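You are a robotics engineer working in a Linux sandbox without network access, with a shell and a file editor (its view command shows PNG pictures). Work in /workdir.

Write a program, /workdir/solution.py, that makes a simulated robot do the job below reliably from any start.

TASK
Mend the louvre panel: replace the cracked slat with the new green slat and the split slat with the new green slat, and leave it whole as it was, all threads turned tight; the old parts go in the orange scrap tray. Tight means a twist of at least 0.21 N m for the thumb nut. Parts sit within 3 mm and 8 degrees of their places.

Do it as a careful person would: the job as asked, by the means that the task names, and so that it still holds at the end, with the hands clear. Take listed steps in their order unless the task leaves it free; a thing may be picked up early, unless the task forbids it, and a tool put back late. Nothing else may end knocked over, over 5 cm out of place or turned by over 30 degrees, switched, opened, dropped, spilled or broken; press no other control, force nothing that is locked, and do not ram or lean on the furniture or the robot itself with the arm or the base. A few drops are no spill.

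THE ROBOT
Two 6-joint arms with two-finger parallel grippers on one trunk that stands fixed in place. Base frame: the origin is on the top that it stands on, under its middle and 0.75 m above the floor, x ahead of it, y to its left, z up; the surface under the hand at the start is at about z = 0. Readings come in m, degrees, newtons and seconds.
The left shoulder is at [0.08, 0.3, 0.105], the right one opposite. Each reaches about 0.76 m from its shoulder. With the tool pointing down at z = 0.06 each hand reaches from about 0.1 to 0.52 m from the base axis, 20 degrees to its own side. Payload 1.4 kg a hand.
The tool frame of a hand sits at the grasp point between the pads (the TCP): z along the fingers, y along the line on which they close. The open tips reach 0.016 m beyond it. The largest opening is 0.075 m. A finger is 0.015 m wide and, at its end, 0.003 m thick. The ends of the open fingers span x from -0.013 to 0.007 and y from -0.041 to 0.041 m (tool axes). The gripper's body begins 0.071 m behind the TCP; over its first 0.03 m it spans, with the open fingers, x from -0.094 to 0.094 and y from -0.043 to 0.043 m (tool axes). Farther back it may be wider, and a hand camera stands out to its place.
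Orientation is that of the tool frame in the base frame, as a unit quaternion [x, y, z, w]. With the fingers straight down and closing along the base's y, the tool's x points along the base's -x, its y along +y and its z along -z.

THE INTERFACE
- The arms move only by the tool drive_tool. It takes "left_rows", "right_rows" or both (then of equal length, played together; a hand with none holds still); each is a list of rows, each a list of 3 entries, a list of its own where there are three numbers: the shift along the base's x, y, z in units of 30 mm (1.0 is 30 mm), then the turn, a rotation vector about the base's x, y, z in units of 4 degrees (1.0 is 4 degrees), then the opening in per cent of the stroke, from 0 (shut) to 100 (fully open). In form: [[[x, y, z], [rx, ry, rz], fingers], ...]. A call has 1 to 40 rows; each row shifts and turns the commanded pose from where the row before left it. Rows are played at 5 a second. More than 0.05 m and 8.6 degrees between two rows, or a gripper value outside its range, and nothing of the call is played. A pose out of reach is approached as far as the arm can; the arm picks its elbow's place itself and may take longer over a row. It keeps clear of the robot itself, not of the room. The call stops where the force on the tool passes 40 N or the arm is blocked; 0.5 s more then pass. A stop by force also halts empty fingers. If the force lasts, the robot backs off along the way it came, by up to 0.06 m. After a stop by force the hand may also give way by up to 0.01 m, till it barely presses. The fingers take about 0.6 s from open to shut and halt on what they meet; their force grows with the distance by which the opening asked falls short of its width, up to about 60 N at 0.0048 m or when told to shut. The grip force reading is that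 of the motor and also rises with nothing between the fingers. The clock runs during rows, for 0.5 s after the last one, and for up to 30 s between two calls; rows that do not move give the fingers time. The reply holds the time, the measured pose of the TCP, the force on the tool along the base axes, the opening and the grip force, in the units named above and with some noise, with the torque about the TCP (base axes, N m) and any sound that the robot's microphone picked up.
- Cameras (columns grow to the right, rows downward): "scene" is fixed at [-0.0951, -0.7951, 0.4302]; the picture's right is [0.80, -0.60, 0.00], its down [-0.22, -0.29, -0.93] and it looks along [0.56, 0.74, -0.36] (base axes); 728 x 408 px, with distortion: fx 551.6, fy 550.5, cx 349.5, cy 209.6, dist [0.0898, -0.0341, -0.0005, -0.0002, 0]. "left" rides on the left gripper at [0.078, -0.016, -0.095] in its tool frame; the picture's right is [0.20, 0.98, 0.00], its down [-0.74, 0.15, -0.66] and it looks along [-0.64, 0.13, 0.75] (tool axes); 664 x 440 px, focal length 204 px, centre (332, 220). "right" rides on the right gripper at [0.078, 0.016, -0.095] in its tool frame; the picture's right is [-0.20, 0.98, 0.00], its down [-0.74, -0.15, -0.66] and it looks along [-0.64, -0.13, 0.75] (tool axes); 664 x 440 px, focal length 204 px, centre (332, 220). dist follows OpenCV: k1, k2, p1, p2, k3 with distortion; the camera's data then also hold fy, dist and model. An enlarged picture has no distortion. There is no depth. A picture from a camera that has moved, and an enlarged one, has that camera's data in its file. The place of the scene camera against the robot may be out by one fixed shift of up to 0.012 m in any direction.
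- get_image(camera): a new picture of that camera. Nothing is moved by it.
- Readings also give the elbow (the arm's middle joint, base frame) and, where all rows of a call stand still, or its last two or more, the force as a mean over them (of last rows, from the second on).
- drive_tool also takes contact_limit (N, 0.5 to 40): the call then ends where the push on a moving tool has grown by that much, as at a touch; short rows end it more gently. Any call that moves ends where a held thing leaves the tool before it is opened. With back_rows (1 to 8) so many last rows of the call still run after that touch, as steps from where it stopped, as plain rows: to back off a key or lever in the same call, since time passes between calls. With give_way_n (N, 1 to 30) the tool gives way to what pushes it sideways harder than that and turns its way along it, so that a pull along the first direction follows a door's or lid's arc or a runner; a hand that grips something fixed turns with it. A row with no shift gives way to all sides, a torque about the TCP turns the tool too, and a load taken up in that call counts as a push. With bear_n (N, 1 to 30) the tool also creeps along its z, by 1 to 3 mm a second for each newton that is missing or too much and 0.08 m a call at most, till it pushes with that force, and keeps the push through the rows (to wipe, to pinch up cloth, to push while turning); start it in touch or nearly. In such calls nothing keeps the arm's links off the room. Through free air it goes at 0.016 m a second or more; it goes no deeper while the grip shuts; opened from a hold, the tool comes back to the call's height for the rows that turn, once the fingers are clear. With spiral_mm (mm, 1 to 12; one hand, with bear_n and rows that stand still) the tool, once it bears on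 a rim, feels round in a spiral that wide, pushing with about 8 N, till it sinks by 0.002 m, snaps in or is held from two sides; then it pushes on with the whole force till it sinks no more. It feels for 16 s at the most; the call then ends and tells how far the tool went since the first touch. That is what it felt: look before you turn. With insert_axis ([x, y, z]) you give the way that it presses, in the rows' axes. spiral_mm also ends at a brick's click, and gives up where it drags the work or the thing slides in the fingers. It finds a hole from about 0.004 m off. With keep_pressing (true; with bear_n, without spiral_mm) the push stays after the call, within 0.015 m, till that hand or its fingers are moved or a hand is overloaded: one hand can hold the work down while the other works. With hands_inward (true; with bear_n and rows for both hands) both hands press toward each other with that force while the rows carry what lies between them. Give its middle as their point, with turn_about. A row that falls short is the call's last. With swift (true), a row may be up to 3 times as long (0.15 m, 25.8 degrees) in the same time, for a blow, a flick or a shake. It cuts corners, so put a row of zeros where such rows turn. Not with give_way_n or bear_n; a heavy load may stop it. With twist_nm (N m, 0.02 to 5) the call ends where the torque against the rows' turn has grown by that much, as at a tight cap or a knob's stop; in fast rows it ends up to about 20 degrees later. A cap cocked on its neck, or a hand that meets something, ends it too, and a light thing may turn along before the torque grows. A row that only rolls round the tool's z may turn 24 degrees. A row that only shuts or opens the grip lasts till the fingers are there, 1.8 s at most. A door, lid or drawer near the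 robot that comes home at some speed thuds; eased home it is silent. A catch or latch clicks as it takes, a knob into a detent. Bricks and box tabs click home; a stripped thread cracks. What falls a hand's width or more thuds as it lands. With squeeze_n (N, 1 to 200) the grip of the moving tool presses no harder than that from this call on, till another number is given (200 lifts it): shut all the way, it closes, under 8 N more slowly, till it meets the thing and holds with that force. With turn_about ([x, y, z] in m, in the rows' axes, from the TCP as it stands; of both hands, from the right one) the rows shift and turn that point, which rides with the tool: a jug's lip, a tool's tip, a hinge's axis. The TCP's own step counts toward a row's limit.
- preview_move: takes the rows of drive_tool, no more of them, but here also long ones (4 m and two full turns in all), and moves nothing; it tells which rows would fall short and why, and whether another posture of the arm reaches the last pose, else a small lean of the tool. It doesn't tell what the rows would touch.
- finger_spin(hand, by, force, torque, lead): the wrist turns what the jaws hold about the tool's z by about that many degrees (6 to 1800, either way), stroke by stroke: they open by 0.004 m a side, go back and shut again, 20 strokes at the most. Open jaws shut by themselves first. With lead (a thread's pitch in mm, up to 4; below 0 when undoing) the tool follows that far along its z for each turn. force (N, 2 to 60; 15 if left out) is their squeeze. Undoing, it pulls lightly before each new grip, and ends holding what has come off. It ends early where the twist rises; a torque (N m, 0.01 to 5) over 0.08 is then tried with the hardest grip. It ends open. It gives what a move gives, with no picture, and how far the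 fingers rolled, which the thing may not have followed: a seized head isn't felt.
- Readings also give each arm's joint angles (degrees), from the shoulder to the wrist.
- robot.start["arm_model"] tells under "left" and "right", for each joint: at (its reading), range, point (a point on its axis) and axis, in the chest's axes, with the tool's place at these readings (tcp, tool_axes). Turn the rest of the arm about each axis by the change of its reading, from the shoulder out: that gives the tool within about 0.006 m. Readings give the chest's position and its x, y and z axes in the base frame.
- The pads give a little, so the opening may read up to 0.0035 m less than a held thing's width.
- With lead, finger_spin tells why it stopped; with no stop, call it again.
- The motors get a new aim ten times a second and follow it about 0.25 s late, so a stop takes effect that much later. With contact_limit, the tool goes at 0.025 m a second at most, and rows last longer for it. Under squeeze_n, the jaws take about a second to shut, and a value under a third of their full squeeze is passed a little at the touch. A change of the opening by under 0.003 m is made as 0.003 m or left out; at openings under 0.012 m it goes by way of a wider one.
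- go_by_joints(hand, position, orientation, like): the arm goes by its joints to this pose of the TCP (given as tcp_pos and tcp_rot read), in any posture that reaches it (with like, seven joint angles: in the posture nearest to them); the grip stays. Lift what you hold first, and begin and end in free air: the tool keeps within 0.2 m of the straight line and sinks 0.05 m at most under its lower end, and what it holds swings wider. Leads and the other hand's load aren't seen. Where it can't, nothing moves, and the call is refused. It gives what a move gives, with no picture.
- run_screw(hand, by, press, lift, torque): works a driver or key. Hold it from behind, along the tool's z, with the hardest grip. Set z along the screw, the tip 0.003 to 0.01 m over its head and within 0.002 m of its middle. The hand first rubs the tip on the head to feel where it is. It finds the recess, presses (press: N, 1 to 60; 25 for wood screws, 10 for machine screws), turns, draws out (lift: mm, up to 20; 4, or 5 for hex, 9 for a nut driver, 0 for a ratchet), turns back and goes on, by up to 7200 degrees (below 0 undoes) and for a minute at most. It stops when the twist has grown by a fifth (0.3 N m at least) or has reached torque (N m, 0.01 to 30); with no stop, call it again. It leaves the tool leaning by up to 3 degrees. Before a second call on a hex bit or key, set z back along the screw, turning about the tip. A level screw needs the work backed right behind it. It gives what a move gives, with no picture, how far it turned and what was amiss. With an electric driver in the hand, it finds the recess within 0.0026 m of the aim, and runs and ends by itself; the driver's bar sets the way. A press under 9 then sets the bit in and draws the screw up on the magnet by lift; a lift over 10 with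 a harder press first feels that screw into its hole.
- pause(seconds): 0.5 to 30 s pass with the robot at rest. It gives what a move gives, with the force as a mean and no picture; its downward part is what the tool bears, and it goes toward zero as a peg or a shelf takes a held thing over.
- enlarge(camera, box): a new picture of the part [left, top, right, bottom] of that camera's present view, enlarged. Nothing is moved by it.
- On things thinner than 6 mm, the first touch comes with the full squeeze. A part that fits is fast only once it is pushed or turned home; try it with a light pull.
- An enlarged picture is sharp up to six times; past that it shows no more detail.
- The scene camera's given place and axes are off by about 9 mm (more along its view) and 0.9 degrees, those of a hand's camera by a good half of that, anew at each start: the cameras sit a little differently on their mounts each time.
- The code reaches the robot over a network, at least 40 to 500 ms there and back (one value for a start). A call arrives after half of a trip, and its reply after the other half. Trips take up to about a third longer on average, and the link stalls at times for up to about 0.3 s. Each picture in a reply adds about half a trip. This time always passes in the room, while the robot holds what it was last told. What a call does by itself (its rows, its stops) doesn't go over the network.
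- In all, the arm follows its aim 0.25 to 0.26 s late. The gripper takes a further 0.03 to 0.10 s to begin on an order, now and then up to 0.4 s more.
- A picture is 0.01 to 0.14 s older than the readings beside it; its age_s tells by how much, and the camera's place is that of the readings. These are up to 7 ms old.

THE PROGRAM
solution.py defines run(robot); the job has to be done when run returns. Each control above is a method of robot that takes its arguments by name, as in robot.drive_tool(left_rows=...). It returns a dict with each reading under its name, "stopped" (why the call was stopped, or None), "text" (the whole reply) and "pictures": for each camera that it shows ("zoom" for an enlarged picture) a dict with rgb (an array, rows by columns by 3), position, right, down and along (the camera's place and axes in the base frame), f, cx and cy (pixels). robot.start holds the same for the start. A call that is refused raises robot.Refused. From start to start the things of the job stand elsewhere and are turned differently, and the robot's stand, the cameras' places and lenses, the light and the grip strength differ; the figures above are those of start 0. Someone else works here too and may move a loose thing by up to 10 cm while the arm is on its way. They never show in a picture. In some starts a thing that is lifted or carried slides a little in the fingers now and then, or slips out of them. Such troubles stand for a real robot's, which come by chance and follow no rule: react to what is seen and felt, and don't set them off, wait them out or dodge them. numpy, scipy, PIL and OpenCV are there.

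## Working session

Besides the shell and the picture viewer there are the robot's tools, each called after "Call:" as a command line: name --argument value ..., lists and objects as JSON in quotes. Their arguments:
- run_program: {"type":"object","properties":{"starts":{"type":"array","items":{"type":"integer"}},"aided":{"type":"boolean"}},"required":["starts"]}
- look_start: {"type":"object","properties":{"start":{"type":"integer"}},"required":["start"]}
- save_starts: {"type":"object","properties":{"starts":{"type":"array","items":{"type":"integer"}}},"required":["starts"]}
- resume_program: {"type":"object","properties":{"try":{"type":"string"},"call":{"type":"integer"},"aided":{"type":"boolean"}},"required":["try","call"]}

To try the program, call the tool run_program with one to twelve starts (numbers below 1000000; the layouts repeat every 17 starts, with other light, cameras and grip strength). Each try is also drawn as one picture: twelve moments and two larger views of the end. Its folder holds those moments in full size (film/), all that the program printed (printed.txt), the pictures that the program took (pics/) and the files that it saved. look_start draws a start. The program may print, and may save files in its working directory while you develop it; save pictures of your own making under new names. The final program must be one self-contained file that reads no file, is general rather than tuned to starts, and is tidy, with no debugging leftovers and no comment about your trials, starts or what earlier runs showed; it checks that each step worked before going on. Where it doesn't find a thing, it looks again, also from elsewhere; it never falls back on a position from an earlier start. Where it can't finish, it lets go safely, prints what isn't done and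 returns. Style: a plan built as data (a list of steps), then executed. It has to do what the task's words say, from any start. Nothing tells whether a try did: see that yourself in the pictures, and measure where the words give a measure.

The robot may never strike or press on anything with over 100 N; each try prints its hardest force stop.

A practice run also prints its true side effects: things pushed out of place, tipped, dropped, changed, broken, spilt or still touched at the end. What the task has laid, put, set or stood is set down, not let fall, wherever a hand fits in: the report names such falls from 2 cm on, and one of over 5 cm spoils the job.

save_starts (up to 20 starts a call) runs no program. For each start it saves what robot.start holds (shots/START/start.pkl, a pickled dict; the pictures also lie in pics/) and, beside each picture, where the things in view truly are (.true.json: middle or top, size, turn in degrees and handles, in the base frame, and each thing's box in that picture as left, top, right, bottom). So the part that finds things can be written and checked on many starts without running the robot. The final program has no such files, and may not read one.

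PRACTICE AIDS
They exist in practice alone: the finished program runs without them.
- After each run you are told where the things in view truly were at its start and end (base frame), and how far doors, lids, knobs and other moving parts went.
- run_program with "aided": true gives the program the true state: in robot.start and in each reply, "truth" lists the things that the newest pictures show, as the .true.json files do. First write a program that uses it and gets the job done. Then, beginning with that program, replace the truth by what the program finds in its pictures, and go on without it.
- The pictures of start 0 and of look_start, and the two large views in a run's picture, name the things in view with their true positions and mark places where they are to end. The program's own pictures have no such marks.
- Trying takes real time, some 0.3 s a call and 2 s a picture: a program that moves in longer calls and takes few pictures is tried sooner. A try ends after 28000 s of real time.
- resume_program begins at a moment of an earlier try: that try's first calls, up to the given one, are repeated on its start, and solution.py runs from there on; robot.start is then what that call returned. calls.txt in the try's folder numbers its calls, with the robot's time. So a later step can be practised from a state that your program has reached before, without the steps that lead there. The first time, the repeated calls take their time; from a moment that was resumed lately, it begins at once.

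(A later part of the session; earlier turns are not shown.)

```bash
cd /workdir && sed -n 340,700p src/f_job.py; cat src/g_plan.py
```

```text
            for spot in islice(self.room.free_spots(footprint, wish, room), count):
                for yaw in yaws:
                    if usable(spot @ turn(z=yaw)):
                        print("DEV spot", fmt(spot @ turn(z=yaw)))
                        return spot @ turn(z=yaw)
        raise Failed("there is no free place on the table")

    def spot_for(self, part):
        """A bare place where the right hand can lay a part; all slats share one that the left hand reaches too."""
        kind, side = part
        key = kind if kind == "slat" else part
        if key not in self.spots:
            frame, tool = level(self.frame), GRIPS[kind].tool
            if kind == "slat":
                footprint, wish, room, tool = (0.09, 0.036), frame @ shift(-0.02, 0.2), 0.03, shift(0, 0.008, 0.0185) @ tool
            elif kind == "strip":
                footprint, wish, room = FOOTPRINTS[kind], flat(0.27, -0.42 + 0.035 * side), 0.02
            else:
                wish = frame @ shift(-0.155, 0.04) if side == NEAR else flat(0.46, -0.39, heading(frame))
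                footprint, room = (0.02, 0.02), 0.025
            self.spots[key] = self.find_spot(
                footprint, wish, room, lambda spot: self.right.reaches(spot @ tool) and self.right.reaches(raised(spot @ tool, 0.06)))
        return self.spots[key]

    def turning_spot(self, nut):
        """A bare place where the hand can lean to both sides, to turn a nut over by way of its rim."""
        def usable(spot):
            tools = [spot @ shift(z=0.014) @ turn(x=roll) @ flat(0, 0, 90, 0.012) @ DOWN for roll in both(MOST_LEAN)]
            return all(self.right.has_room(tool, GRIPS["nut"].gap, obstacles, 0) for tool in tools)

        if ("turning", nut) not in self.spots:
            obstacles = self.room.scenery(nut)
            self.spots["turning", nut] = self.find_spot((0.02, 0.02), flat(0.18, 0.02), 0.01, usable, 300, (-90, -75, -105, 0, 20, -30))
        return self.spots["turning", nut]

    def put_away(self, arm):
        """Lay the held part where it waits: a new slat on the rest, anything else on its spot on the table."""
        part, room = arm.held, self.room
        proper = arm.grip is GRIPS[part[0]]
        if part in NEW_SLATS and proper == (arm is self.right):
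            arm.travel(raised(room.pose[REST] @ shift(y=0.1) @ inv(arm.in_hand), 0.1), within=0.01)
            room.sight(REST, [arm.look()])
            return self.lay_down(arm, level(room.pose[REST]) @ SLOTS[0])
        pose = self.spot_for(part) @ LOOKS[part[0]].pose
        if proper and part[0] != "slat":
            if part[0] == "nut":
                arm.move(at_height(arm.tool, CARRYING_HEIGHT), within=0.01)
                arm.move(self.nut_corner(part[1], pose), within=0.01, pace=0.015)
                arm.move(at_height(pose @ arm.grip.tool, CARRYING_HEIGHT), within=0.01, pace=0.015)
            else:
                self.swing_strip()
            arm.travel(raised(pose @ arm.grip.tool, 0.02))
            self.inspect_hold(arm)
        self.lay_down(arm, pose)

    def put_in(self, seat, lead_in, rests_at, slack, bias=shift()):
        """Lower the held part from lead_in above its seat until it rests, feeling round where it catches."""
        arm, room, part = self.right, self.room, self.right.held

        def tool(height):
            return raised(SEATS[seat], height) @ bias @ inv(arm.in_hand)

        def height():
            print("DEV seat", fmt(inv(self.frame @ SEATS[seat]) @ arm.tool @ arm.in_hand), arm.force, arm.torque)
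            return (inv(self.frame @ SEATS[seat]) @ arm.tool @ arm.in_hand)[2, 3]

        for _ in range(3):
            if seat[0] == "slat":
                arm.travel(level(self.frame) @ shift(-0.03, 0.19, 0.08) @ inv(arm.in_hand), within=0.02)
                self.inspect_hold(arm)
            self.hover(tool(lead_in + 0.012))
            self.inspect_hold(arm)
            arm.move(self.frame @ tool(lead_in + 0.008), within=2 * MM)
            room.sight(FRAME, [arm.look()])
            arm.creep(self.frame @ tool(lead_in), -UP, step=4 * MM)
            bottom = self.frame @ tool(rests_at - 0.006)
            arm.creep(bottom, -UP)
            for radius in (1.5, 2.5, 3.5, 3.5):
                if height() < rests_at + 2 * MM:
                    break
                arm.wiggle(radius * MM, 0.3 * radius)
                if arm.force[2] < 4:
                    arm.creep(bottom, -UP, steer=False)
            if height() < rests_at + slack:
                arm.ease(-UP)
                room.pose[part] = raised(self.frame @ SEATS[seat], rests_at)
                self.let_go(arm, 0.04)
                return self.confirm_seat(part, seat)
            self.lift(arm, lead_in + 0.01 - height())
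        raise Failed(f"a {seat[0]} does not go into its seat")

    def confirm_seat(self, part, seat):
        """See that a part that was let go sits in its seat."""
        arm, room, kind = self.right, self.room, part[0]
        place, view = inv(self.frame) @ room.pose[part], arm.look()
        room.sight(FRAME, [view])
        room.pose[part] = self.frame @ place
        if kind == "nut":
            view = arm.zoom(apply(room.pose[part], corners(SOLIDS[kind])))
        pose, share = fit([view], SOLIDS[kind], room.pose[part], (2, 2, 1, 1, 0.5, 1), room.scenery(part))
        print("DEV confirm", part, fmt(inv(room.pose[part]) @ pose), "%.2f" % share)
        if share > FAINT and room.sits_in(seat, pose):
            room.pose[part] = pose
            room.note_if_seated(part)
        else:
            self.look_for(part)
        if seat not in room.seated:
            raise Failed(f"a {kind} does not sit in its seat")

    # after trouble

    def back_off(self):
        """Note what has slipped, and draw empty hands out of wherever they are."""
        for arm in (self.right, self.left):
            if arm.lost:
                self.room.astray[arm.lost], arm.lost = arm.tool @ arm.in_hand, None
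            if not arm.held and arm.tool[2, 3] < CLEAR:
                if arm.fingers == 0:
                    arm.set_fingers(arm.opening + 0.011)
                arm.pull(-0.04 * arm.tool[:3, 2])

    def take_stock(self):
        """Get back to empty hands and known places."""
        self.back_off()
        for arm in (self.right, self.left):
            if arm.held:
                self.put_away(arm)
        for part in list(self.room.astray):
            self.room.arm_for(self.room.astray[part]).set_fingers(STROKE)
            self.room.locate(part)

    def give_up(self):
        """Set down whatever is held, let go, and take the hands away."""
        for arm in (self.right, self.left):
            for action in (self.put_away, self.lower_and_open):
                with suppress(Failed, arm.robot.Refused):
                    if arm.held:
                        action(arm)
        with suppress(Failed, self.right.robot.Refused):
            self.back_off()
            self.clear_hands()

    def lower_and_open(self, arm):
        arm.creep(at_height(arm.tool, 0), -UP, step=5 * MM, steer=False)
        arm.ease(-UP)
        self.let_go(arm, 0.04)

    # nuts

    def over_stud(self, side, height, yaw):
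        return self.frame @ SEATS["nut", side] @ flat(0, 0, yaw, TURNING_HEIGHT + height) @ DOWN

    def follow_frame(self, side):
        """The frame creeps while a nut is turned."""
        screen = cylinder(side * STUD_X, 0, 0.016, (STRIP_TOP, 0.06), HAND).moved(self.frame)
        pose, share = fit([self.right.look()], self.room.solids(FRAME), level(self.frame), (5, 5, 3, 1, 1, 3), [screen])
        if share > FAINT:
            self.room.pose[FRAME] = pose

    def stroke_rows(self, side, height, yaws, home, count):
        """Go to the nut; return the rows that turn it, drawing the frame back toward home."""
        arm = self.right
        self.follow_frame(side)
        arm.move(self.over_stud(side, height, yaws[0]), within=1.5 * MM, pace=5 * MM)
        draw = (home - self.frame @ SEATS["nut", side])[:2, 3]
        draw = np.r_[draw * min(1, 2 * MM / (np.linalg.norm(draw) + 1e-9)), PITCH * (yaws[1] - yaws[0]) / 360]
        path = [shift(*(u * draw)) @ self.over_stud(side, height, yaws[0] + u * (yaws[1] - yaws[0]))
                for u in np.linspace(0, 1, count + 1)]
        return arm.rows_through(path, 0)

    def turn_back(self, side, height, yaw):
        """Open the fingers and turn them round the nut."""
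        arm = self.right
        path = [self.over_stud(side, height, a) for a in np.linspace(self.hand_yaw(), yaw, 9)]
        if arm.drive([arm.row(), *arm.rows_through(path, arm.fingers), arm.row()], swift=True)["stopped"]:
            raise Failed("the hand was stopped beside a nut")

    def hand_yaw(self):
        return (heading(inv(self.frame) @ self.right.tool @ inv(DOWN)) + 135) % 360 - 135

    def nut_corner(self, side, spot):
        """Nuts go along their strip and never across the louvres, where a fall would lose them."""
        y = np.clip((inv(self.frame) @ spot)[1, 3], -0.18, 0.18)
        return level(self.frame) @ flat(side * STUD_X, y, 90, CARRYING_HEIGHT) @ DOWN

    def unscrew(self, nut):
        """Turn a nut off its stud and lift it."""
        arm, side, grip = self.right, nut[1], GRIPS["nut"]
        arm.set_fingers(grip.gap)
        self.hover(SEATS[nut] @ flat(0, 0, LOOSEN[0], 0.048) @ DOWN)
        home, shut = self.frame @ SEATS[nut], arm.row(fingers=0)
        strokes = 0 if nut in self.unscrewed else round(2 * THREAD / PITCH) + 1
        for _ in range(6):
            for left in range(strokes, 0, -1):
                height = THREAD - (left - 1) * PITCH / 2
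                rows = self.stroke_rows(side, height, LOOSEN, home, 10)
                if height <= 0:
                    rows = [arm.row(HOLD_DOWN, 0), shut, *rows, arm.row(-HOLD_DOWN, 0)]
                arm.drive([shut, *rows, shut], swift=True)
                self.turn_back(side, height, LOOSEN[0] if left > 1 else 90)
            self.follow_frame(side)
            arm.move(self.over_stud(side, THREAD, 90), pace=5 * MM)
            loose = raised(self.frame @ SEATS[nut], THREAD)
            arm.move(loose @ grip.tool, within=MM, pace=5 * MM)
            self.close_on(arm, nut, loose, grip)
            self.unscrewed.add(nut)
            if not arm.pull(0.013 * UP, limit=5):
                return
            arm.held, strokes = None, 2
            self.room.seated.add(nut)
            arm.set_fingers(grip.gap)
            self.turn_back(side, THREAD, LOOSEN[0])
        raise Failed("a nut does not come off")

    def put_on_nut(self, side):
        arm, nut = self.right, ("nut", side)
        if nut not in self.room.seated:
            self.fetch(nut)
            self.inspect_hold(arm)
            arm.move(at_height(arm.tool, CARRYING_HEIGHT + 0.003), within=0.005)
            for corner in (self.nut_corner(side, arm.tool), self.nut_corner(side, self.frame)):
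                arm.move(raised(corner, 0.003), within=0.008, pace=0.015)
            self.put_in(nut, STUD_TOP - STRIP_TOP + 2 * MM, THREAD, 2.5 * MM)

    def twist_home(self, side, height):
        """Turn the gripped nut on in small steps, holding the frame down through it; tell whether it has got tight."""
        arm, twists = self.right, [0, 0]
        arm.drive([arm.row(HOLD_DOWN, 0), arm.row(fingers=0)])
        while np.mean(twists[-2:]) < TIGHT and len(twists) < 30:
            yaw = self.hand_yaw()
            if yaw < TIGHTEN[1] - 5 or (len(twists) > 6 and np.mean(twists[-3:]) < 0.08):
                break
            arm.drive(arm.rows_through([self.over_stud(side, height, a) for a in (yaw, yaw - 2)], 0) + [arm.row(fingers=0)] * 3)
            print("DEV tighten %.1f" % self.hand_yaw(), arm.force, arm.torque, DEV["truth"] and arm.look() and truth("frame") or [], truth("nut"))
            twists.append(arm.torque[2])
        arm.drive([arm.row(-HOLD_DOWN, 0), arm.row(fingers=0)])
        return np.mean(twists[-2:]) >= TIGHT

    def tighten_nut(self, side):
        arm, nut = self.right, ("nut", side)
        arm.set_fingers(GRIPS["nut"].gap)
        self.hover(SEATS[nut] @ flat(0, 0, TIGHTEN[0], 0.055) @ DOWN)
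        home, shut = self.frame @ SEATS[nut], arm.row(fingers=0)
        for count in range(22):
            height = max(THREAD - count * PITCH / 2, 0)
            stopped = arm.drive([shut, *self.stroke_rows(side, height, TIGHTEN, home, 30), shut], twist_nm=0.12)["stopped"]
            print("DEV stroke", count, "%.1f" % self.hand_yaw(), arm.torque, truth("nut"))
            if stopped and self.twist_home(side, height):
                arm.set_fingers(GRIPS["nut"].gap)
                arm.pull(0.04 * UP)
                return
            self.turn_back(side, height, TIGHTEN[0])
        raise Failed("a nut does not get tight")

    # strips and slats

    def take_off(self, part):
        """Take a nut or a strip off the frame and lay it on the table."""
        spot, room = self.spot_for(part), self.room
        if part in room.seated or distance(room.pose[part], spot, lever=0) > 0.03:
            self.fetch(part)
            self.put_away(self.right)

    def swing_strip(self):
        """A strip is turned a quarter round between the frame and its spot, where it has room to swing."""
        self.right.travel(flat(0.3, -0.27, 45, CLEAR) @ DOWN, within=0.02)

    def put_on_strip(self, side):
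        strip = ("strip", side)
        if strip not in self.room.seated:
            self.fetch(strip)
            self.inspect_hold(self.right)
            self.swing_strip()
            self.put_in(strip, STUD_TOP - RAIL_TOP + 2 * MM, 0, 2.5 * MM, shift(y=-side * 0.4 * MM))

    def in_tray(self, slat):
        if slat not in self.room.pose:
            return False
        ends = apply(inv(level(self.room.pose[TRAY])) @ self.room.pose[slat], [(x, 0, 0) for x in both(0.08)])
        return (np.abs(ends) < (*FOOTPRINTS["tray"], 0.03)).all()

    def scrap_slat(self, k):
        """The right hand takes a damaged slat out and lays it down; the left one lays it in the tray."""
        arm, room, slat = self.left, self.room, self.damaged[k]
        if slat in room.seated:
            self.spots.pop("slat", None)
            self.spot_for(slat)
        if not self.in_tray(slat):
            self.fetch_left(slat, ANY_GRIPS["slat"])
            room.approach(arm, TRAY, lambda tray: flat(tray[0, 3] - 0.05, tray[1, 3] - 0.18, 0, 0.14) @ DOWN, within=0.01)
            self.lay_down(arm, level(room.pose[TRAY]) @ shift(0, 0.03 - 0.06 * k, TRAY_FLOOR) @ LOOKS["slat"].pose)
            if not room.sight(slat, [arm.look()]):
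                self.look_for(slat)
            if not self.in_tray(slat):
                raise Failed("an old slat is not in the tray")
        room.pose["slat", f"old {k}"] = room.pose.pop(slat)

    def put_in_slat(self, k):
        if self.damaged[k] not in self.room.seated:
            self.fetch(NEW_SLATS[k])
            self.put_in(self.damaged[k], 0.028, 0, 6 * MM)

    def clear_hands(self):
        self.right.go_home()
        self.left.go_home()


PLAN = [
    ("calibrate the right arm", Job.calibrate_right),
    ("find the damaged slats", Job.find_damage),
    ("calibrate the left arm", Job.calibrate_left),
    ("find the new slats and the tray", Job.find_supplies),
    ("take off the near nut", Job.take_off, ("nut", NEAR)),
    ("take off the far nut", Job.take_off, ("nut", FAR)),
    ("take off the near strip", Job.take_off, ("strip", NEAR)),
    ("take off the far strip", Job.take_off, ("strip", FAR)),
    ("lay the first damaged slat in the tray", Job.scrap_slat, 0),
    ("put in the first new slat", Job.put_in_slat, 0),
    ("lay the second damaged slat in the tray", Job.scrap_slat, 1),
    ("put in the second new slat", Job.put_in_slat, 1),
    ("put on the far strip", Job.put_on_strip, FAR),
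    ("put on the near strip", Job.put_on_strip, NEAR),
    ("put on the far nut", Job.put_on_nut, FAR),
    ("tighten the far nut", Job.tighten_nut, FAR),
    ("put on the near nut", Job.put_on_nut, NEAR),
    ("tighten the near nut", Job.tighten_nut, NEAR),
    ("take the hands away", Job.clear_hands),
]
ATTEMPTS = 6


def carry_out(job, robot, name, step, *arguments):
    """Do one step of the plan, again where it goes wrong; tell whether it got done."""
    for attempt in range(ATTEMPTS):
        try:
            if attempt:
                job.take_stock()
            step(job, *arguments)
            return True
        except (Failed, robot.Refused) as trouble:
            print(f"While trying to {name}: {trouble}.")
    return False


def run(robot):
    job = Job(robot)
    for number, step in enumerate(PLAN):
        if not carry_out(job, robot, *step):
            job.give_up()
            print("Not done:", "; ".join(name for name, *_ in PLAN[number:]))
            return
    print("The panel is mended.")
```

```bash
cd /workdir && cat dev/hooks.py dev/run.py dev/drops.py dev/dry.py dev/off.py dev/show.py dev/tight.py
```

```text
import pickle, time
np.set_printoptions(precision=4,suppress=True,linewidth=170)
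DEV={'n':0,'truth':None,'calls':0}
LOG=open('log.txt','w'); OUT=open('out.txt','w'); _print=print
def print(*a): _print(*a,file=OUT,flush=True)
class Spy:
    def __init__(s,robot):
        s._r=robot; s.start=dict(robot.start); s.start['pictures']={**{k:dict(position=[0,0,0],right=[1,0,0],down=[0,1,0],along=[0,0,1]) for k in('left','right')},**s.start.get('pictures',{})}; DEV['last']=s.start; DEV['clock']=s.start['clock']; s.Refused=robot.Refused; DEV['truth']=robot.start.get('truth')
    def __getattr__(s,k):
        f=getattr(s._r,k)
        def g(**a):
            r=f(**a); DEV['calls']+=1
            if r.get('truth'): DEV['truth']=r['truth']
            if 'clock' in r: DEV['clock']=r['clock']
            skip=('left_','right_','clock','chest','taken','right joints','left joints')
            ls=[l for l in r['text'].split('\n') if not l.startswith(skip) and 'f, cx and cy' not in l and l.strip()]
            ls=[l.replace('the force on the tool changed by as much as was asked; the commanded pose now lies on the row\'s line, as far along as the tool got','TOUCH') for l in ls]
            if k=='drive_tool':
                sd='right' if 'right_rows' in a else 'left'
                LOG.write('#%d t=%.1f %s n=%d %s pos %s F %s T %s open %.1f grip %.0f %s\n'%(DEV['calls'],r['clock'],sd,len(a[sd+'_rows']),{x:y for x,y in a.items() if 'rows' not in x},np.round(np.array(r[sd+'_tcp_pos'])*1000,1),r[sd+'_ft_force'],r[sd+'_torque'],r[sd+'_opening']*1000,r[sd+'_grasp_force'],' | '.join(ls))); LOG.flush()
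            if ls: print('   #%d %s %s'%(DEV['calls'],k,' | '.join(ls)[:500]))
            if k in('get_image','enlarge'): DEV['rgb']=list(r['pictures'].values())[0]['rgb']
            DEV['last']=r
            return r
        return g
_vinit=View.__init__
def _vi(self,picture,arm):
    _vinit(self,picture,arm); self.n=DEV['calls']; self.truth=DEV['truth']
    d=dict(png=cv2.imencode('.png',np.asarray(picture['rgb'])[...,::-1])[1].tobytes(),pic={k:v for k,v in picture.items() if k!='rgb'},side=arm.side,joints=arm.joints,opening=arm.opening,errors=arm.errors,mount=arm.mount,given=arm.given_mount,base=arm.base,truth=DEV['truth'],held=arm.held,in_hand=arm.in_hand,pose=dict(DEV['job'].room.pose),seated=set(DEV['job'].room.seated))
    d['astray']=dict(DEV['job'].room.astray); pickle.dump(d,open('v%04d.pkl'%self.n,'wb'))
View.__init__=_vi
def fmt(T):
    t=to_twist(T); return '[%.1f %.1f %.1f | %.2f %.2f %.2f]'%(*(t[:3]*1000),*np.degrees(t[3:]))
def fmt6(t): return '[%.1f %.1f %.1f | %.2f %.2f %.2f]'%(*(t[:3]*1000),*np.degrees(t[3:]))
def truth(name):
    return [(t['centre'],t['yaw'],t['tilt']) for t in (DEV['truth'] or []) if name in t['name'] and 'centre' in t]
def overlay(view,solids,pose,others=(),sc=2):
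    im=cv2.resize(np.uint8(view.image),None,fx=sc,fy=sc,interpolation=cv2.INTER_CUBIC)
    _,px,_,g=model_edges(view,solids,others,pose)
    for (u,v),s in zip(px*sc,g): cv2.circle(im,(int(u),int(v)),1,(255,255,255) if s else (255,0,255),-1)
    return im
_fit=fit
def fit(views,solids,guess,spread,others=(),*a,**k):
    pose,share=_fit(views,solids,guess,spread,others,*a,**k)
    if DEV.get('quiet'): return pose,share
    print('   fit',[v.n for v in views],len(solids),fmt(pose),'moved',fmt(inv(guess)@pose),'%.2f'%share)
    for v in views:
        DEV['n']+=1
        cv2.imwrite('f%04d_%03d.jpg'%(v.n,DEV['n']),overlay(v,solids,pose,others)[...,::-1],[1,85])
    return pose,share
_seek=seek
def seek(views,solids,tell,guesses,spread,others):
    DEV['quiet']=True; pose,share=_seek(views,solids,tell,guesses,spread,others); DEV['quiet']=False
    pickle.dump(([v.n for v in views],[s.__dict__ for s in solids],tell.__name__,guesses,spread,[s.__dict__ for s in others],pose),open('s%04d.pkl'%views[-1].n,'wb'))
    for v in views:
        DEV['n']+=1
        cv2.imwrite('f%04d_%03d_seek.jpg'%(v.n,DEV['n']),overlay(v,solids,pose,others)[...,::-1],[1,85])
    return pose,share
import base64,traceback
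KEEP=('errors','mount','given_mount','fingers','base')
def _dump(job,k):
    st={'step':k,'job':{n:v for n,v in job.__dict__.items() if n not in('right','left','room','obstacles')},'room':{n:v for n,v in job.room.__dict__.items() if n not in('right','left')},
        'arms':{s:{n:v for n,v in getattr(job,s).__dict__.items() if n in KEEP} for s in('right','left')}}
    pickle.dump(st,open('state_%04d.pkl'%DEV['calls'],'wb'))
def _trace(cls,*names):
    for n in names:
        def w(self,*a,_f=getattr(cls,n),_n=n,**k):
            print('>',_n,*[x.side if isinstance(x,Arm) else x for x in a if isinstance(x,(Arm,str)) or isinstance(x,tuple) and isinstance(x[0],str)],'#%d'%DEV['calls'])
            r=_f(self,*a,**k)
            if _n=='choose_grip': print('  grip',r and (fmt(r[0].tool@DOWN),r[0].gap,r[1]),'part',fmt(self.room.pose[a[1]]))
            if _n=='locate': print('  located',a[0],a[0] in self.pose and fmt(self.pose[a[0]]),'in frame',a[0] in self.pose and fmt(inv(self.pose[FRAME])@self.pose[a[0]]),truth(a[0][0])[:0])
            return r
        setattr(cls,n,w)
_trace(Job,'choose_grip','pick_up','look_for','take_out','shift_fallen','put_away','put_in','lay_down','unscrew'); _trace(Room,'locate','find')
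def run(robot):
    robot=Spy(robot); job=Job(robot); first=0; t0=time.time(); DEV['job']=job
    if RESUME:
        DEV['calls']=RESUME[0]; st=pickle.loads(base64.b64decode(RESUME[1])); first=st['step']; job.__dict__.update(st['job']); job.room.__dict__.update(st['room'])
        for s in st['arms']: getattr(job,s).__dict__.update(st['arms'][s])
    for k,(name,step,*args) in list(enumerate(PLAN))[first:LAST]:
        _dump(job,k); DEV['step']=k; print('=== step %d %s: call %d, clock %.0f, real %.0f'%(k,name,DEV['calls'],DEV['clock'],time.time()-t0))
        for attempt in range(ATTEMPTS):
            try:
                if attempt: job.take_stock()
                step(job,*args); break
            except (Failed,robot.Refused) as e:
                print('TROUBLE',e,'#%d'%DEV['calls']); _print(k,str(e)[:60],DEV['calls'])
        else:
            print('FAILED'); _print('FAILED',name); job.give_up(); return
    _dump(job,k+1); print('=== end: call %d, clock %.0f, real %.0f'%(DEV['calls'],DEV['clock'],time.time()-t0))
    print({k:fmt(v) for k,v in job.room.pose.items()})
# practice only: open the fingers on the way, to try the recovery
_drive=Arm.drive
DROP={'rng':None,'left':None,'key':None,'count':{}}
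DROP_P=0.45; DROP_SHARE=0.7
def _dropping(self,rows,**options):
    if DROP['rng'] is None:
        st=self.robot.start; DROP['rng']=np.random.default_rng(int(abs(st['left_tcp_pos'][0])*1e4+abs(st['right_tcp_pos'][2])*1e7+abs(st['left_tcp_pos'][2])*1e9))
        DROP['on']=DROP['rng'].random()<DROP_SHARE; print('DROPS',DROP['on']); _print('drops',DROP['on'])
    rng=DROP['rng']
    if not self.held:
        if DROP['key'] and DROP['key'][0]==self.side: DROP['key']=None
    elif DROP['on']:
        if DROP['key'] is None:
            DROP['key']=(self.side,self.held); k=(DEV['step'],self.side)
            DROP['left']=rng.integers(4,{'nut':34,'strip':48,'slat':50}[self.held[0]]) if rng.random()<DROP_P and k not in DROP['count'] else 1e9
            DROP['count'][k]=1
        if len(rows)>=4 and len(rows)!=21:
            if DROP['left']<len(rows):
                n=max(1,int(DROP['left'])); DROP['left']=1e9; held,self.held=self.held,None
                _drive(self,rows[:n]+[self.row(fingers=100*(self.opening+.008)/STROKE)]*4)
                self.held=held; print('DROPPED',held,fmt(self.tool@self.in_hand),'in frame',fmt(inv(DEV['job'].frame)@self.tool@self.in_hand),'#%d'%DEV['calls'])
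                self.opening=0
                if DEV.get('dry'): DEV['dry']()
                return _drive(self,[self.row()]*2)
            DROP['left']-=len(rows)
    return _drive(self,rows,**options)
Arm.drive=_dropping
"""dry run of solution.py against a fake robot (catches plain programming errors only)"""
import os,sys,pickle,numpy as np
from scipy.spatial.transform import Rotation as Ro
os.makedirs('/workdir/tmp/dry',exist_ok=True); os.chdir('/workdir/tmp/dry')
G={'__name__':'sol'}; exec(compile(open('/workdir/solution.py').read(),'/workdir/solution.py','exec'),G)
class Fake:
    class Refused(Exception): pass
    def __init__(s):
        s.start=pickle.load(open('/workdir/shots/0/start.pkl','rb')); s.arms={k:G['Arm'](s,k) for k in('left','right')}; s.t=0; s.n=0
    def reply(s,stopped=None):
        r={'text':'','stopped':stopped,'clock':s.t,'pictures':{}}
        for k,a in s.arms.items():
            r[k+'_tcp_pos']=list(a.read[:3,3]); r[k+'_tcp_rot']=list(Ro.from_matrix(a.read[:3,:3]).as_quat())
            r[k+'_joint angles']=list(np.degrees(np.insert(a.joints,2,0))); r[k+'_opening']=a.opening; r[k+'_ft_force']=[0,0,0]; r[k+'_torque']=[0,0,.4 if s.tight else 0]; r[k+'_grasp_force']=0
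        return r
    tight=False
    def drive_tool(s,left_rows=None,right_rows=None,**o):
        for k,rows in(('left',left_rows),('right',right_rows)):
            if not rows: continue
            a=s.arms[k]; assert 1<=len(rows)<=40,len(rows)
            for p,r,f in rows:
                m=3 if o.get('swift') else 1
                assert np.linalg.norm(p)*.03<=.05*m and (np.linalg.norm(r)*4<=8.6*m) and 0<=f<=100,(p,r,f)
                T=a.read.copy(); T[:3,3]+=np.array(p)*.03; T[:3,:3]=Ro.from_rotvec(np.radians(4)*np.array(r)).as_matrix()@T[:3,:3]
                a.joints,got=a.solve(T); a.read=T if G['distance'](T,got)<.001 else got; s.t+=.2
                if f>0: a.opening=f*.075/100; a.pre=a.opening; s.tight=False
                else: a.opening={1:0,22:.009,16:.005,60:.042,52:.042}.get(round(a.pre*1000),.0275)
        s.t+=.7
        if 'twist_nm' in o: s.tight=True; return s.reply('twist')
        return s.reply()
    def pic(s,k):
        a=s.arms[k]; C=a.read@a.mount; p=dict(s.start['pictures'][k]); p.update(position=C[:3,3],right=C[:3,0],down=C[:3,1],along=C[:3,2]); return p
    def get_image(s,camera): r=s.reply(); r['pictures']={camera:s.pic(camera)}; return r
    def enlarge(s,camera,box): r=s.reply(); r['pictures']={'zoom':s.pic(camera)}; return r
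    def pause(s,seconds): return s.reply()
    def finger_spin(s,**k): s.tight=True; return s.reply('twist')
flat=G['flat']; real_fit=G['fit']; real_c=G['Room'].candidates
def fit(views,solids,guess,*a,**k):
    if np.random.rand()<.1: real_fit(views,solids,guess,*a,**k)
    return guess,.9
G['fit']=fit
def cand(self,view,thing,look,around,reach,count=4):
    real_c(self,view,thing,look,around,reach,count)
    P={('frame',0):flat(.354,-.163,7),('tray',0):flat(.326,.365,-2),('slat','new 1'):flat(.318,.15,-14,.03),('slat','new 0'):flat(.333,.21,-14,.03)}
    return [(.9,P.get(thing,self.pose.get(thing)))]
G['Room'].candidates=cand
real_m=G['Arm'].calibrate_mount
G['Arm'].calibrate_mount=lambda s:(s.look(),True)[1]
G['is_bare0']=G['is_bare']; G['is_bare']=lambda c:G['is_bare0'](c)|True
fd=G['Job'].find_damage
def find_damage(job):
    try: fd(job)
    except G['Failed']: pass
    job.damaged=[('slat',4),('slat',1)]
G['PLAN'][:]=[(n,find_damage if f is fd else f,*a) for n,f,*a in G['PLAN']]
def seek(views,solids,tell,guesses,spread,others):
    if np.random.rand()<.1: real_seek(views,solids,tell,guesses[:1],spread,others)
    g=guesses[np.random.randint(len(guesses)) if np.random.rand()<.5 else 0]
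    z=G['apply'](g,G['corners'](solids))[:,2].min(); onf=abs(g[0,3]-.354)<.1 and abs(g[1,3]+.163)<.15
    return G['raised'](g,-z+.04*onf),.9
real_seek=G['seek']; G['seek']=seek
def gone():
    for a in f.arms.values(): a.pre=.001
G['DEV']['dry']=gone
if len(sys.argv)>1: G['DROP'].update(rng=np.random.default_rng(int(sys.argv[1])),on=True); G['DROP_P']=.9
f=Fake(); G['run'](f); print('dry run ended, clock',f.t)
"""offline helpers: load the sources and saved views"""
import glob,pickle,sys
src=''.join(open(f).read() for f in sorted(glob.glob('/workdir/src/*.py')))
exec(compile(src,'src','exec'))
np.set_printoptions(precision=4,suppress=True,linewidth=170)
class R0:
    def __init__(s,n): s.start=pickle.load(open(f'/workdir/shots/{n%17}/start.pkl','rb'))
def load(run,n):
    d=pickle.load(open(f'/workdir/runs/{run}/v{n:04d}.pkl','rb'))
    a=Arm(R0(int(run.split('start')[1].split('_')[0])),d['side']);a.joints=d['joints'];a.opening=d['opening'];a.errors=d['errors'];a.mount=d['mount'];a.given_mount=d['given'];a.base=d.get('base',np.eye(4));a.held=d.get('held');a.in_hand=d.get('in_hand')
    rgb=cv2.imdecode(np.frombuffer(d['png'],np.uint8),1)[...,::-1].copy()
    v=View(dict(d['pic'],rgb=rgb),a);v.rgb=rgb;v.truth=d['truth'];v.n=n;a.read=v.read;a.plain_view=v
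    v.room=Room(a,a);v.room.pose=d.get('pose',{});v.room.seated=d.get('seated',set())
    return v
def fmt(T):
    t=to_twist(T); return '[%.1f %.1f %.1f | %.2f %.2f %.2f]'%(*(t[:3]*1000),*np.degrees(t[3:]))
def fmt6(t): return '[%.1f %.1f %.1f | %.2f %.2f %.2f]'%(*(t[:3]*1000),*np.degrees(t[3:]))
def overlay(view,solids,pose,others=(),sc=2,im=None):
    if im is None: im=cv2.resize(view.rgb,None,fx=sc,fy=sc,interpolation=cv2.INTER_CUBIC)
    _,px,_,g=model_edges(view,solids,others,pose)
    for (u,v),s in zip(px*sc,g): cv2.circle(im,(int(u),int(v)),1 if sc>1 else 0,(255,255,255) if s else (255,0,255),-1)
    return im
def save(f,im): cv2.imwrite(f,np.ascontiguousarray(im[...,::-1]))
def grid(ims,cols):
    ims=list(ims)
    while len(ims)%cols: ims.append(ims[0]*0)
    return np.vstack([np.hstack(ims[i:i+cols]) for i in range(0,len(ims),cols)])
def whole(nuts=(-1,1),strips=(-1,1),slats=range(6)):
    S=frame_solids()
    for i in slats: S+=moved(slat_solids(),shift(0,SLAT_Y[i],SLAT_Z))
    for s in strips: S+=moved(strip_solids(),shift(s*STUD_X,0,RAIL_TOP))
    for s in nuts: S+=moved(nut_solids(),shift(s*STUD_X,0,STRIP_TOP))
    return S
def rectify(v,F,cx,cy,z,half=.022,res=.0001,ticks=True):
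    s=np.arange(-half,half,res)
    Y,X=np.meshgrid(cy-s,cx-s)   # up = +X, left = +Y
    P=apply(inv(v.camera)@F,np.dstack([X,Y,np.full_like(X,z)]))
    im=cv2.remap(v.rgb,np.float32(v.pixels(P)-.5),None,cv2.INTER_CUBIC)
    im=np.uint8(np.clip((im/255.)**.8*255,0,255))
    if ticks:
        for m in range(int((cx-half)*1000)+1,int((cx+half)*1000)+1):
            r=int(round((cx+half-m/1000)/res))
            cv2.line(im,(0,r),(12 if m%5==0 else 5,r),(255,255,255),1)
            if m%5==0:
                cv2.putText(im,str(m),(14,r+4),0,.35,(255,255,0),1)
                for n in range(int((cy-half)*1000)+1,int((cy+half)*1000)+1):
                    if n%5==0: cv2.circle(im,(int(round((cy+half-n/1000)/res)),r),1,(255,0,255),-1)
        for n in range(int((cy-half)*1000)+1,int((cy+half)*1000)+1):
            c=int(round((cy+half-n/1000)/res))
            cv2.line(im,(c,0),(c,12 if n%5==0 else 5),(255,255,255),1)
            if n%5==0: cv2.putText(im,str(n),(c-10,24),0,.35,(255,255,0),1)
    return im
"""show.py run cols n n ...: tile fit overlays (f####) or plain views"""
exec(open('/workdir/dev/off.py').read())
run=sys.argv[1]; ims=[]
for a in sys.argv[3:]:
    fs=sorted(glob.glob(f'/workdir/runs/{run}/f{int(a.rstrip("v")):04d}_*.jpg'))
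    im=cv2.imread(fs[0])[...,::-1] if fs and not a.endswith('v') else load(run,int(a.rstrip('v'))).rgb
    w=1400//int(sys.argv[2]); ims.append(cv2.resize(np.ascontiguousarray(im),(w,w*440//664),interpolation=cv2.INTER_AREA))
save('/workdir/tmp/a.png',grid(ims,int(sys.argv[2])))
import re,sys,glob,numpy as np
for f in sorted(glob.glob(f'runs/{sys.argv[1]}_start*/out.txt')):
    cur=None
    for l in open(f):
        if l.startswith('==='):
            if cur: print(f[5:-8],name,' '.join(cur))
            cur=[] ; name=l.split(':')[0][-12:]
        m=re.match(r'DEV tighten (\S+) \[(.*?)\] \[(.*?)\] (\[.*?\]) (\[\(.*\]|\[\])$',l.strip())
        if m:
            T=[float(x) for x in m.group(3).split()]
            fr=re.search(r'\], (-?[\d.]+),',m.group(4))
            cur.append('%.0f:%d(%s)'%(float(m.group(1)),T[2]*100,fr.group(1)[:-2] if fr else '?'))
```

```bash
cd /workdir && ls runs | grep 017; for r in runs/017_start*; do echo "== $r"; grep -E "^(TROUBLE|FAILED|DROPPED|DROPS|=== end)" $r/out.txt | cut -c1-150 | head -24; done; python3 dev/tight.py 017 | cut -c1-260
```

```text
017_start34
017_start35
017_start36
017_start37
017_start38
017_start39
017_start40
017_start41
017_start42
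017_start43
017_start44
017_start46
== runs/017_start34
DROPS True
DROPPED ('nut', 1) [441.5 -167.9 56.7 | -0.25 0.41 7.21] in frame [91.5 -13.7 56.4 | -0.11 0.26 -0.09] #211
TROUBLE a nut slipped out of the fingers #212
=== end: call 1030, clock 2020, real 3043
== runs/017_start35
DROPS True
DROPPED ('slat', 4) [332.9 116.8 108.0 | 50.12 -0.71 -1.18] in frame [-39.2 296.7 109.4 | 50.22 -0.34 -0.11] #354
TROUBLE a slat slipped out of the fingers #355
DROPPED ('slat', 'new 0') [331.8 212.4 46.2 | -0.23 0.61 12.87] in frame [-42.0 392.4 47.7 | -0.15 0.48 13.95] #423
DROPPED ('slat', 1) [372.7 19.6 82.9 | 0.23 0.22 -1.07] in frame [4.3 200.4 85.7 | 0.58 -0.55 -0.13] #474
TROUBLE a slat slipped out of the fingers #475
DROPPED ('slat', 1) [373.1 49.6 18.2 | 50.98 0.94 -0.78] in frame [2.0 231.4 16.1 | 50.68 1.35 0.16] #512
TROUBLE a slat slipped out of the fingers #513
TROUBLE a nut cannot be got hold of #930
TROUBLE the right arm met something on its way #974
TROUBLE the right arm met something on its way #977
TROUBLE the right arm met something on its way #980
TROUBLE the right arm met something on its way #982
TROUBLE the right arm met something on its way #985
FAILED
== runs/017_start36
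DROPS True
DROPPED ('slat', 1) [312.5 53.9 13.6 | 50.27 -0.02 -1.14] in frame [-18.3 230.8 17.0 | 50.69 -1.92 -3.19] #512
TROUBLE a slat slipped out of the fingers #513
DROPPED ('strip', -1) [302.9 -288.8 78.8 | -0.06 0.20 39.48] in frame [-45.7 -110.2 78.0 | 0.15 0.43 37.64] #688
TROUBLE a strip slipped out of the fingers #689
DROPPED ('nut', 1) [440.9 -267.2 62.3 | -0.30 -0.49 2.25] in frame [92.1 -94.8 62.3 | -0.62 -0.44 -0.02] #819
TROUBLE a nut slipped out of the fingers #820
=== end: call 1104, clock 1682, real 2815
== runs/017_start37
DROPS False
TROUBLE the left arm does not get a clear sight of the frame #71
=== end: call 999, clock 1718, real 2926
== runs/017_start38
DROPS True
DROPPED ('nut', -1) [246.4 -147.3 58.4 | 0.55 -0.38 -1.24] in frame [-89.0 27.8 57.8 | 0.34 -0.24 0.02] #123
TROUBLE a nut slipped out of the fingers #124
DROPPED ('nut', 1) [425.8 -179.5 53.6 | -0.24 -0.51 -1.54] in frame [90.4 0.8 53.7 | -0.09 -0.00 -0.10] #242
TROUBLE a nut slipped out of the fingers #246
TROUBLE the left hand cannot get hold of a slat #664
TROUBLE the left hand cannot get hold of a slat #967
TROUBLE the left hand cannot get hold of a slat #1229
TROUBLE the left hand cannot get hold of a slat #1519
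TROUBLE the left hand cannot get hold of a slat #1811
TROUBLE the left hand cannot get hold of a slat #2108
FAILED
== runs/017_start39
DROPS True
DROPPED ('strip', -1) [305.2 -285.6 76.9 | -0.12 -0.55 39.50] in frame [1.1 -111.0 77.5 | -0.42 -0.57 49.68] #239
TROUBLE a strip slipped out of the fingers #240
DROPPED ('strip', 1) [395.6 -202.2 79.2 | 0.11 0.18 74.84] in frame [75.6 -13.1 79.6 | 0.28 0.20 84.86] #298
TROUBLE a strip slipped out of the fingers #299
DROPPED ('slat', 4) [320.9 302.2 108.7 | 50.09 -0.11 0.74] in frame [-86.1 469.5 109.4 | 49.98 4.52 10.21] #402
TROUBLE a slat slipped out of the fingers #403
DROPPED ('slat', 'new 0') [331.8 -70.8 86.3 | 0.35 -0.31 -9.70] in frame [-9.4 104.4 86.7 | 0.37 -0.09 0.51] #438
TROUBLE a slat slipped out of the fingers #439
DROPPED ('strip', 1) [375.4 -217.6 80.1 | -0.15 -0.60 67.85] in frame [60.5 -31.5 82.2 | 0.03 -1.48 78.00] #704
TROUBLE a strip slipped out of the fingers #705
DROPPED ('strip', -1) [306.5 -264.4 81.9 | -0.04 0.19 44.91] in frame [-1.8 -89.0 82.3 | -0.04 0.16 55.18] #788
TROUBLE a strip slipped out of the fingers #789
TROUBLE a nut slipped out of the fingers #868
=== end: call 1265, clock 1815, real 2945
== runs/017_start40
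DROPS True
TROUBLE a strip slipped out of the fingers #251
DROPPED ('slat', 1) [346.2 -246.5 56.8 | -0.18 0.80 -5.39] in frame [-1.7 -59.8 57.1 | 0.22 0.51 0.09] #510
DROPPED ('slat', 'new 1') [344.3 -19.9 86.4 | 0.30 -0.32 -4.79] in frame [-25.3 165.4 88.3 | 0.76 -0.58 0.69] #588
TROUBLE a slat slipped out of the fingers #589
TROUBLE a strip does not go into its seat #784
TROUBLE the fingers did not get hold of a nut #890
=== end: call 1179, clock 1752, real 3015
== runs/017_start41
DROPS True
DROPPED ('nut', -1) [255.5 -123.5 58.6 | 0.10 0.26 -11.57] in frame [-90.4 26.5 57.4 | 0.11 -0.18 0.39] #125
TROUBLE a nut slipped out of the fingers #126
DROPPED ('slat', 4) [370.0 73.5 49.2 | 0.00 -0.32 -4.26] in frame [-18.1 243.0 50.2 | 0.04 -0.41 8.08] #346
TROUBLE a slat slipped out of the fingers #347
DROPPED ('slat', 4) [332.2 369.8 90.8 | -9.49 -0.36 -0.42] in frame [-119.3 525.8 82.6 | -10.47 -0.98 11.91] #385
TROUBLE a slat slipped out of the fingers #386
TROUBLE a slat does not go into its seat #495
DROPPED ('slat', 'new 0') [336.3 294.3 96.8 | 3.57 -0.49 1.63] in frame [-100.8 452.2 96.2 | 3.40 -0.18 14.19] #546
TROUBLE a slat slipped out of the fingers #547
TROUBLE the left arm met something on its way #580
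TROUBLE the left arm met something on its way #581
TROUBLE the fingers did not get hold of a slat #717
TROUBLE a slat does not go into its seat #895
FAILED
== runs/017_start42
DROPS True
DROPPED ('slat', 4) [340.2 -133.8 52.8 | -0.47 0.46 -3.07] in frame [-0.5 59.7 53.1 | -0.34 0.46 -0.36] #321
DROPPED ('slat', 'new 0') [328.7 116.9 81.9 | 0.20 0.46 -0.43] in frame [-23.9 309.5 82.8 | 0.33 0.48 2.28] #396
TROUBLE a slat slipped out of the fingers #397
TROUBLE the fingers did not get hold of a slat #429
DROPPED ('slat', 1) [323.9 324.5 94.4 | 49.87 -0.04 -0.49] in frame [-33.6 510.5 96.4 | 50.03 0.52 1.70] #651
TROUBLE a slat slipped out of the fingers #652
TROUBLE a strip slipped out of the fingers #793
=== end: call 1111, clock 1582, real 2728
== runs/017_start43
DROPS True
DROPPED ('strip', 1) [267.8 -383.7 78.4 | -0.35 -0.08 0.14] in frame [-123.4 -191.3 80.0 | -0.70 0.24 -10.71] #283
TROUBLE a strip slipped out of the fingers #284
DROPPED ('slat', 'new 0') [298.0 130.4 78.6 | -0.15 0.15 7.52] in frame [2.8 306.4 79.3 | -0.07 -0.33 -3.03] #409
TROUBLE a slat slipped out of the fingers #410
TROUBLE the left hand cannot get hold of a slat #539
TROUBLE a slat slipped out of the fingers #555
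TROUBLE the left hand cannot get hold of a slat #659
TROUBLE the left hand cannot get hold of a slat #753
TROUBLE the left hand cannot get hold of a slat #844
FAILED
== runs/017_start44
DROPS False
TROUBLE the tray does not stay in sight #576
TROUBLE the tray does not stay in sight #654
TROUBLE the tray does not stay in sight #746
=== end: call 1255, clock 1790, real 2965
== runs/017_start46
DROPS True
DROPPED ('strip', 1) [389.9 -219.1 78.1 | 0.16 -0.31 73.90] in frame [50.0 -20.6 78.4 | 0.38 -0.06 76.06] #277
TROUBLE a strip slipped out of the fingers #278
TROUBLE a strip does not go into its seat #733
TROUBLE a strip does not go into its seat #872
TROUBLE a strip does not go into its seat #1014
TROUBLE a strip does not go into its seat #1152
TROUBLE a strip does not go into its seat #1280
TROUBLE a strip does not go into its seat #1407
FAILED
017_start34  the far nut 108:11(-82) 107:13(-82) 105:12(-82) 102:18(-82) 101:25(-82) 99:27(-82) 98:26(-83) 96:28(-83) 94:21(-84) 92:33(-84) 90:28(-85) 88:36(-85) 87:42(-85)
017_start34 the near nut 123:14(-85) 121:16(-85) 119:21(-85) 117:15(-85) 115:17(-85) 114:28(-85) 112:18(-85) 110:26(-85) 109:30(-85) 107:38(-85) 105:30(-85) 103:36(-85) 102:37(-85) 100:41(-85)
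017_start36  the far nut 123:10(-87) 121:11(-87) 119:13(-87) 117:23(-87) 116:18(-87) 114:30(-87) 112:30(-87) 110:37(-87) 108:28(-87) 106:39(-87) 105:37(-87)
017_start36 the near nut 113:9(-88) 112:15(-88) 110:12(-88) 108:12(-88) 106:16(-88) 104:21(-88) 102:22(-88) 101:32(-88) 99:31(-88) 98:36(-88) 96:36(-88) 94:38(-88)
017_start37  the far nut 125:11(-92) 123:12(-92) 121:15(-92) 119:15(-92) 118:19(-92) 116:19(-92) 114:27(-92) 112:27(-92) 110:32(-92) 108:36(-92) 107:36(-92) 105:40(-92)
017_start37 the near nut 124:9(-92) 122:17(-92) 120:14(-92) 119:21(-92) 116:16(-92) 115:21(-92) 113:22(-92) 111:23(-92) 110:35(-92) 108:33(-92) 106:40(-92) 104:39(-92)
017_start39  the far nut 122:10(-99) 121:16(-99) 119:17(-99) 117:15(-99) 115:22(-99) 113:18(-99) 112:21(-99) 110:23(-99) 108:35(-99) 107:38(-99) 105:38(-99)
017_start39 the near nut 116:10(-99) 114:11(-99) 113:12(-99) 110:21(-99) 109:19(-99) 107:19(-99) 105:26(-99) 104:30(-99) 102:32(-99) 100:34(-99) 98:39(-99) 97:42(-99)
017_start40  the far nut -44:9(-95) -45:9(-95) -47:12(-95) -49:17(-95) -51:24(-95) 134:14(-95) 132:21(-95) 131:30(-95) 129:32(-95) 127:35(-95) 126:32(-95) 123:36(-95) 122:45(-95)
017_start40 the near nut 120:7(-96) 119:9(-96) 117:13(-96) 115:11(-96) 114:19(-96) 112:17(-96) 110:27(-96) 108:28(-96) 106:28(-96) 105:28(-96) 103:32(-96) 101:39(-96) 99:43(-96)
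017_start42  the far nut 126:11(-91) 125:16(-91) 123:14(-91) 121:20(-91) 119:18(-91) 117:28(-91) 115:24(-91) 113:27(-91) 112:35(-91) 110:35(-91) 108:34(-91) 106:36(-92) 104:39(-92)
017_start42 the near nut 125:8(-92) 124:15(-92) 122:15(-92) 120:22(-92) 119:28(-92) 116:28(-92) 114:24(-92) 113:27(-92) 111:30(-92) 109:33(-92) 108:37(-92) 106:38(-92)
017_start44  the far nut 119:9(-104) 117:12(-104) 115:19(-104) 113:17(-104) 112:18(-104) 110:21(-104) 108:20(-104) 106:26(-104) 104:27(-104) 103:28(-104) 101:31(-104) 99:31(-104) 97:35(-104) 95:41(-104)
017_start44 the near nut 122:14(-104) 120:12(-104) 118:18(-104) 116:13(-104) 115:18(-104) 113:21(-104) 111:25(-104) 109:28(-104) 107:23(-104) 106:35(-104) 104:31(-104) 102:37(-104) 100:33(-104) 98:37(-104) 96:41(-104)
```

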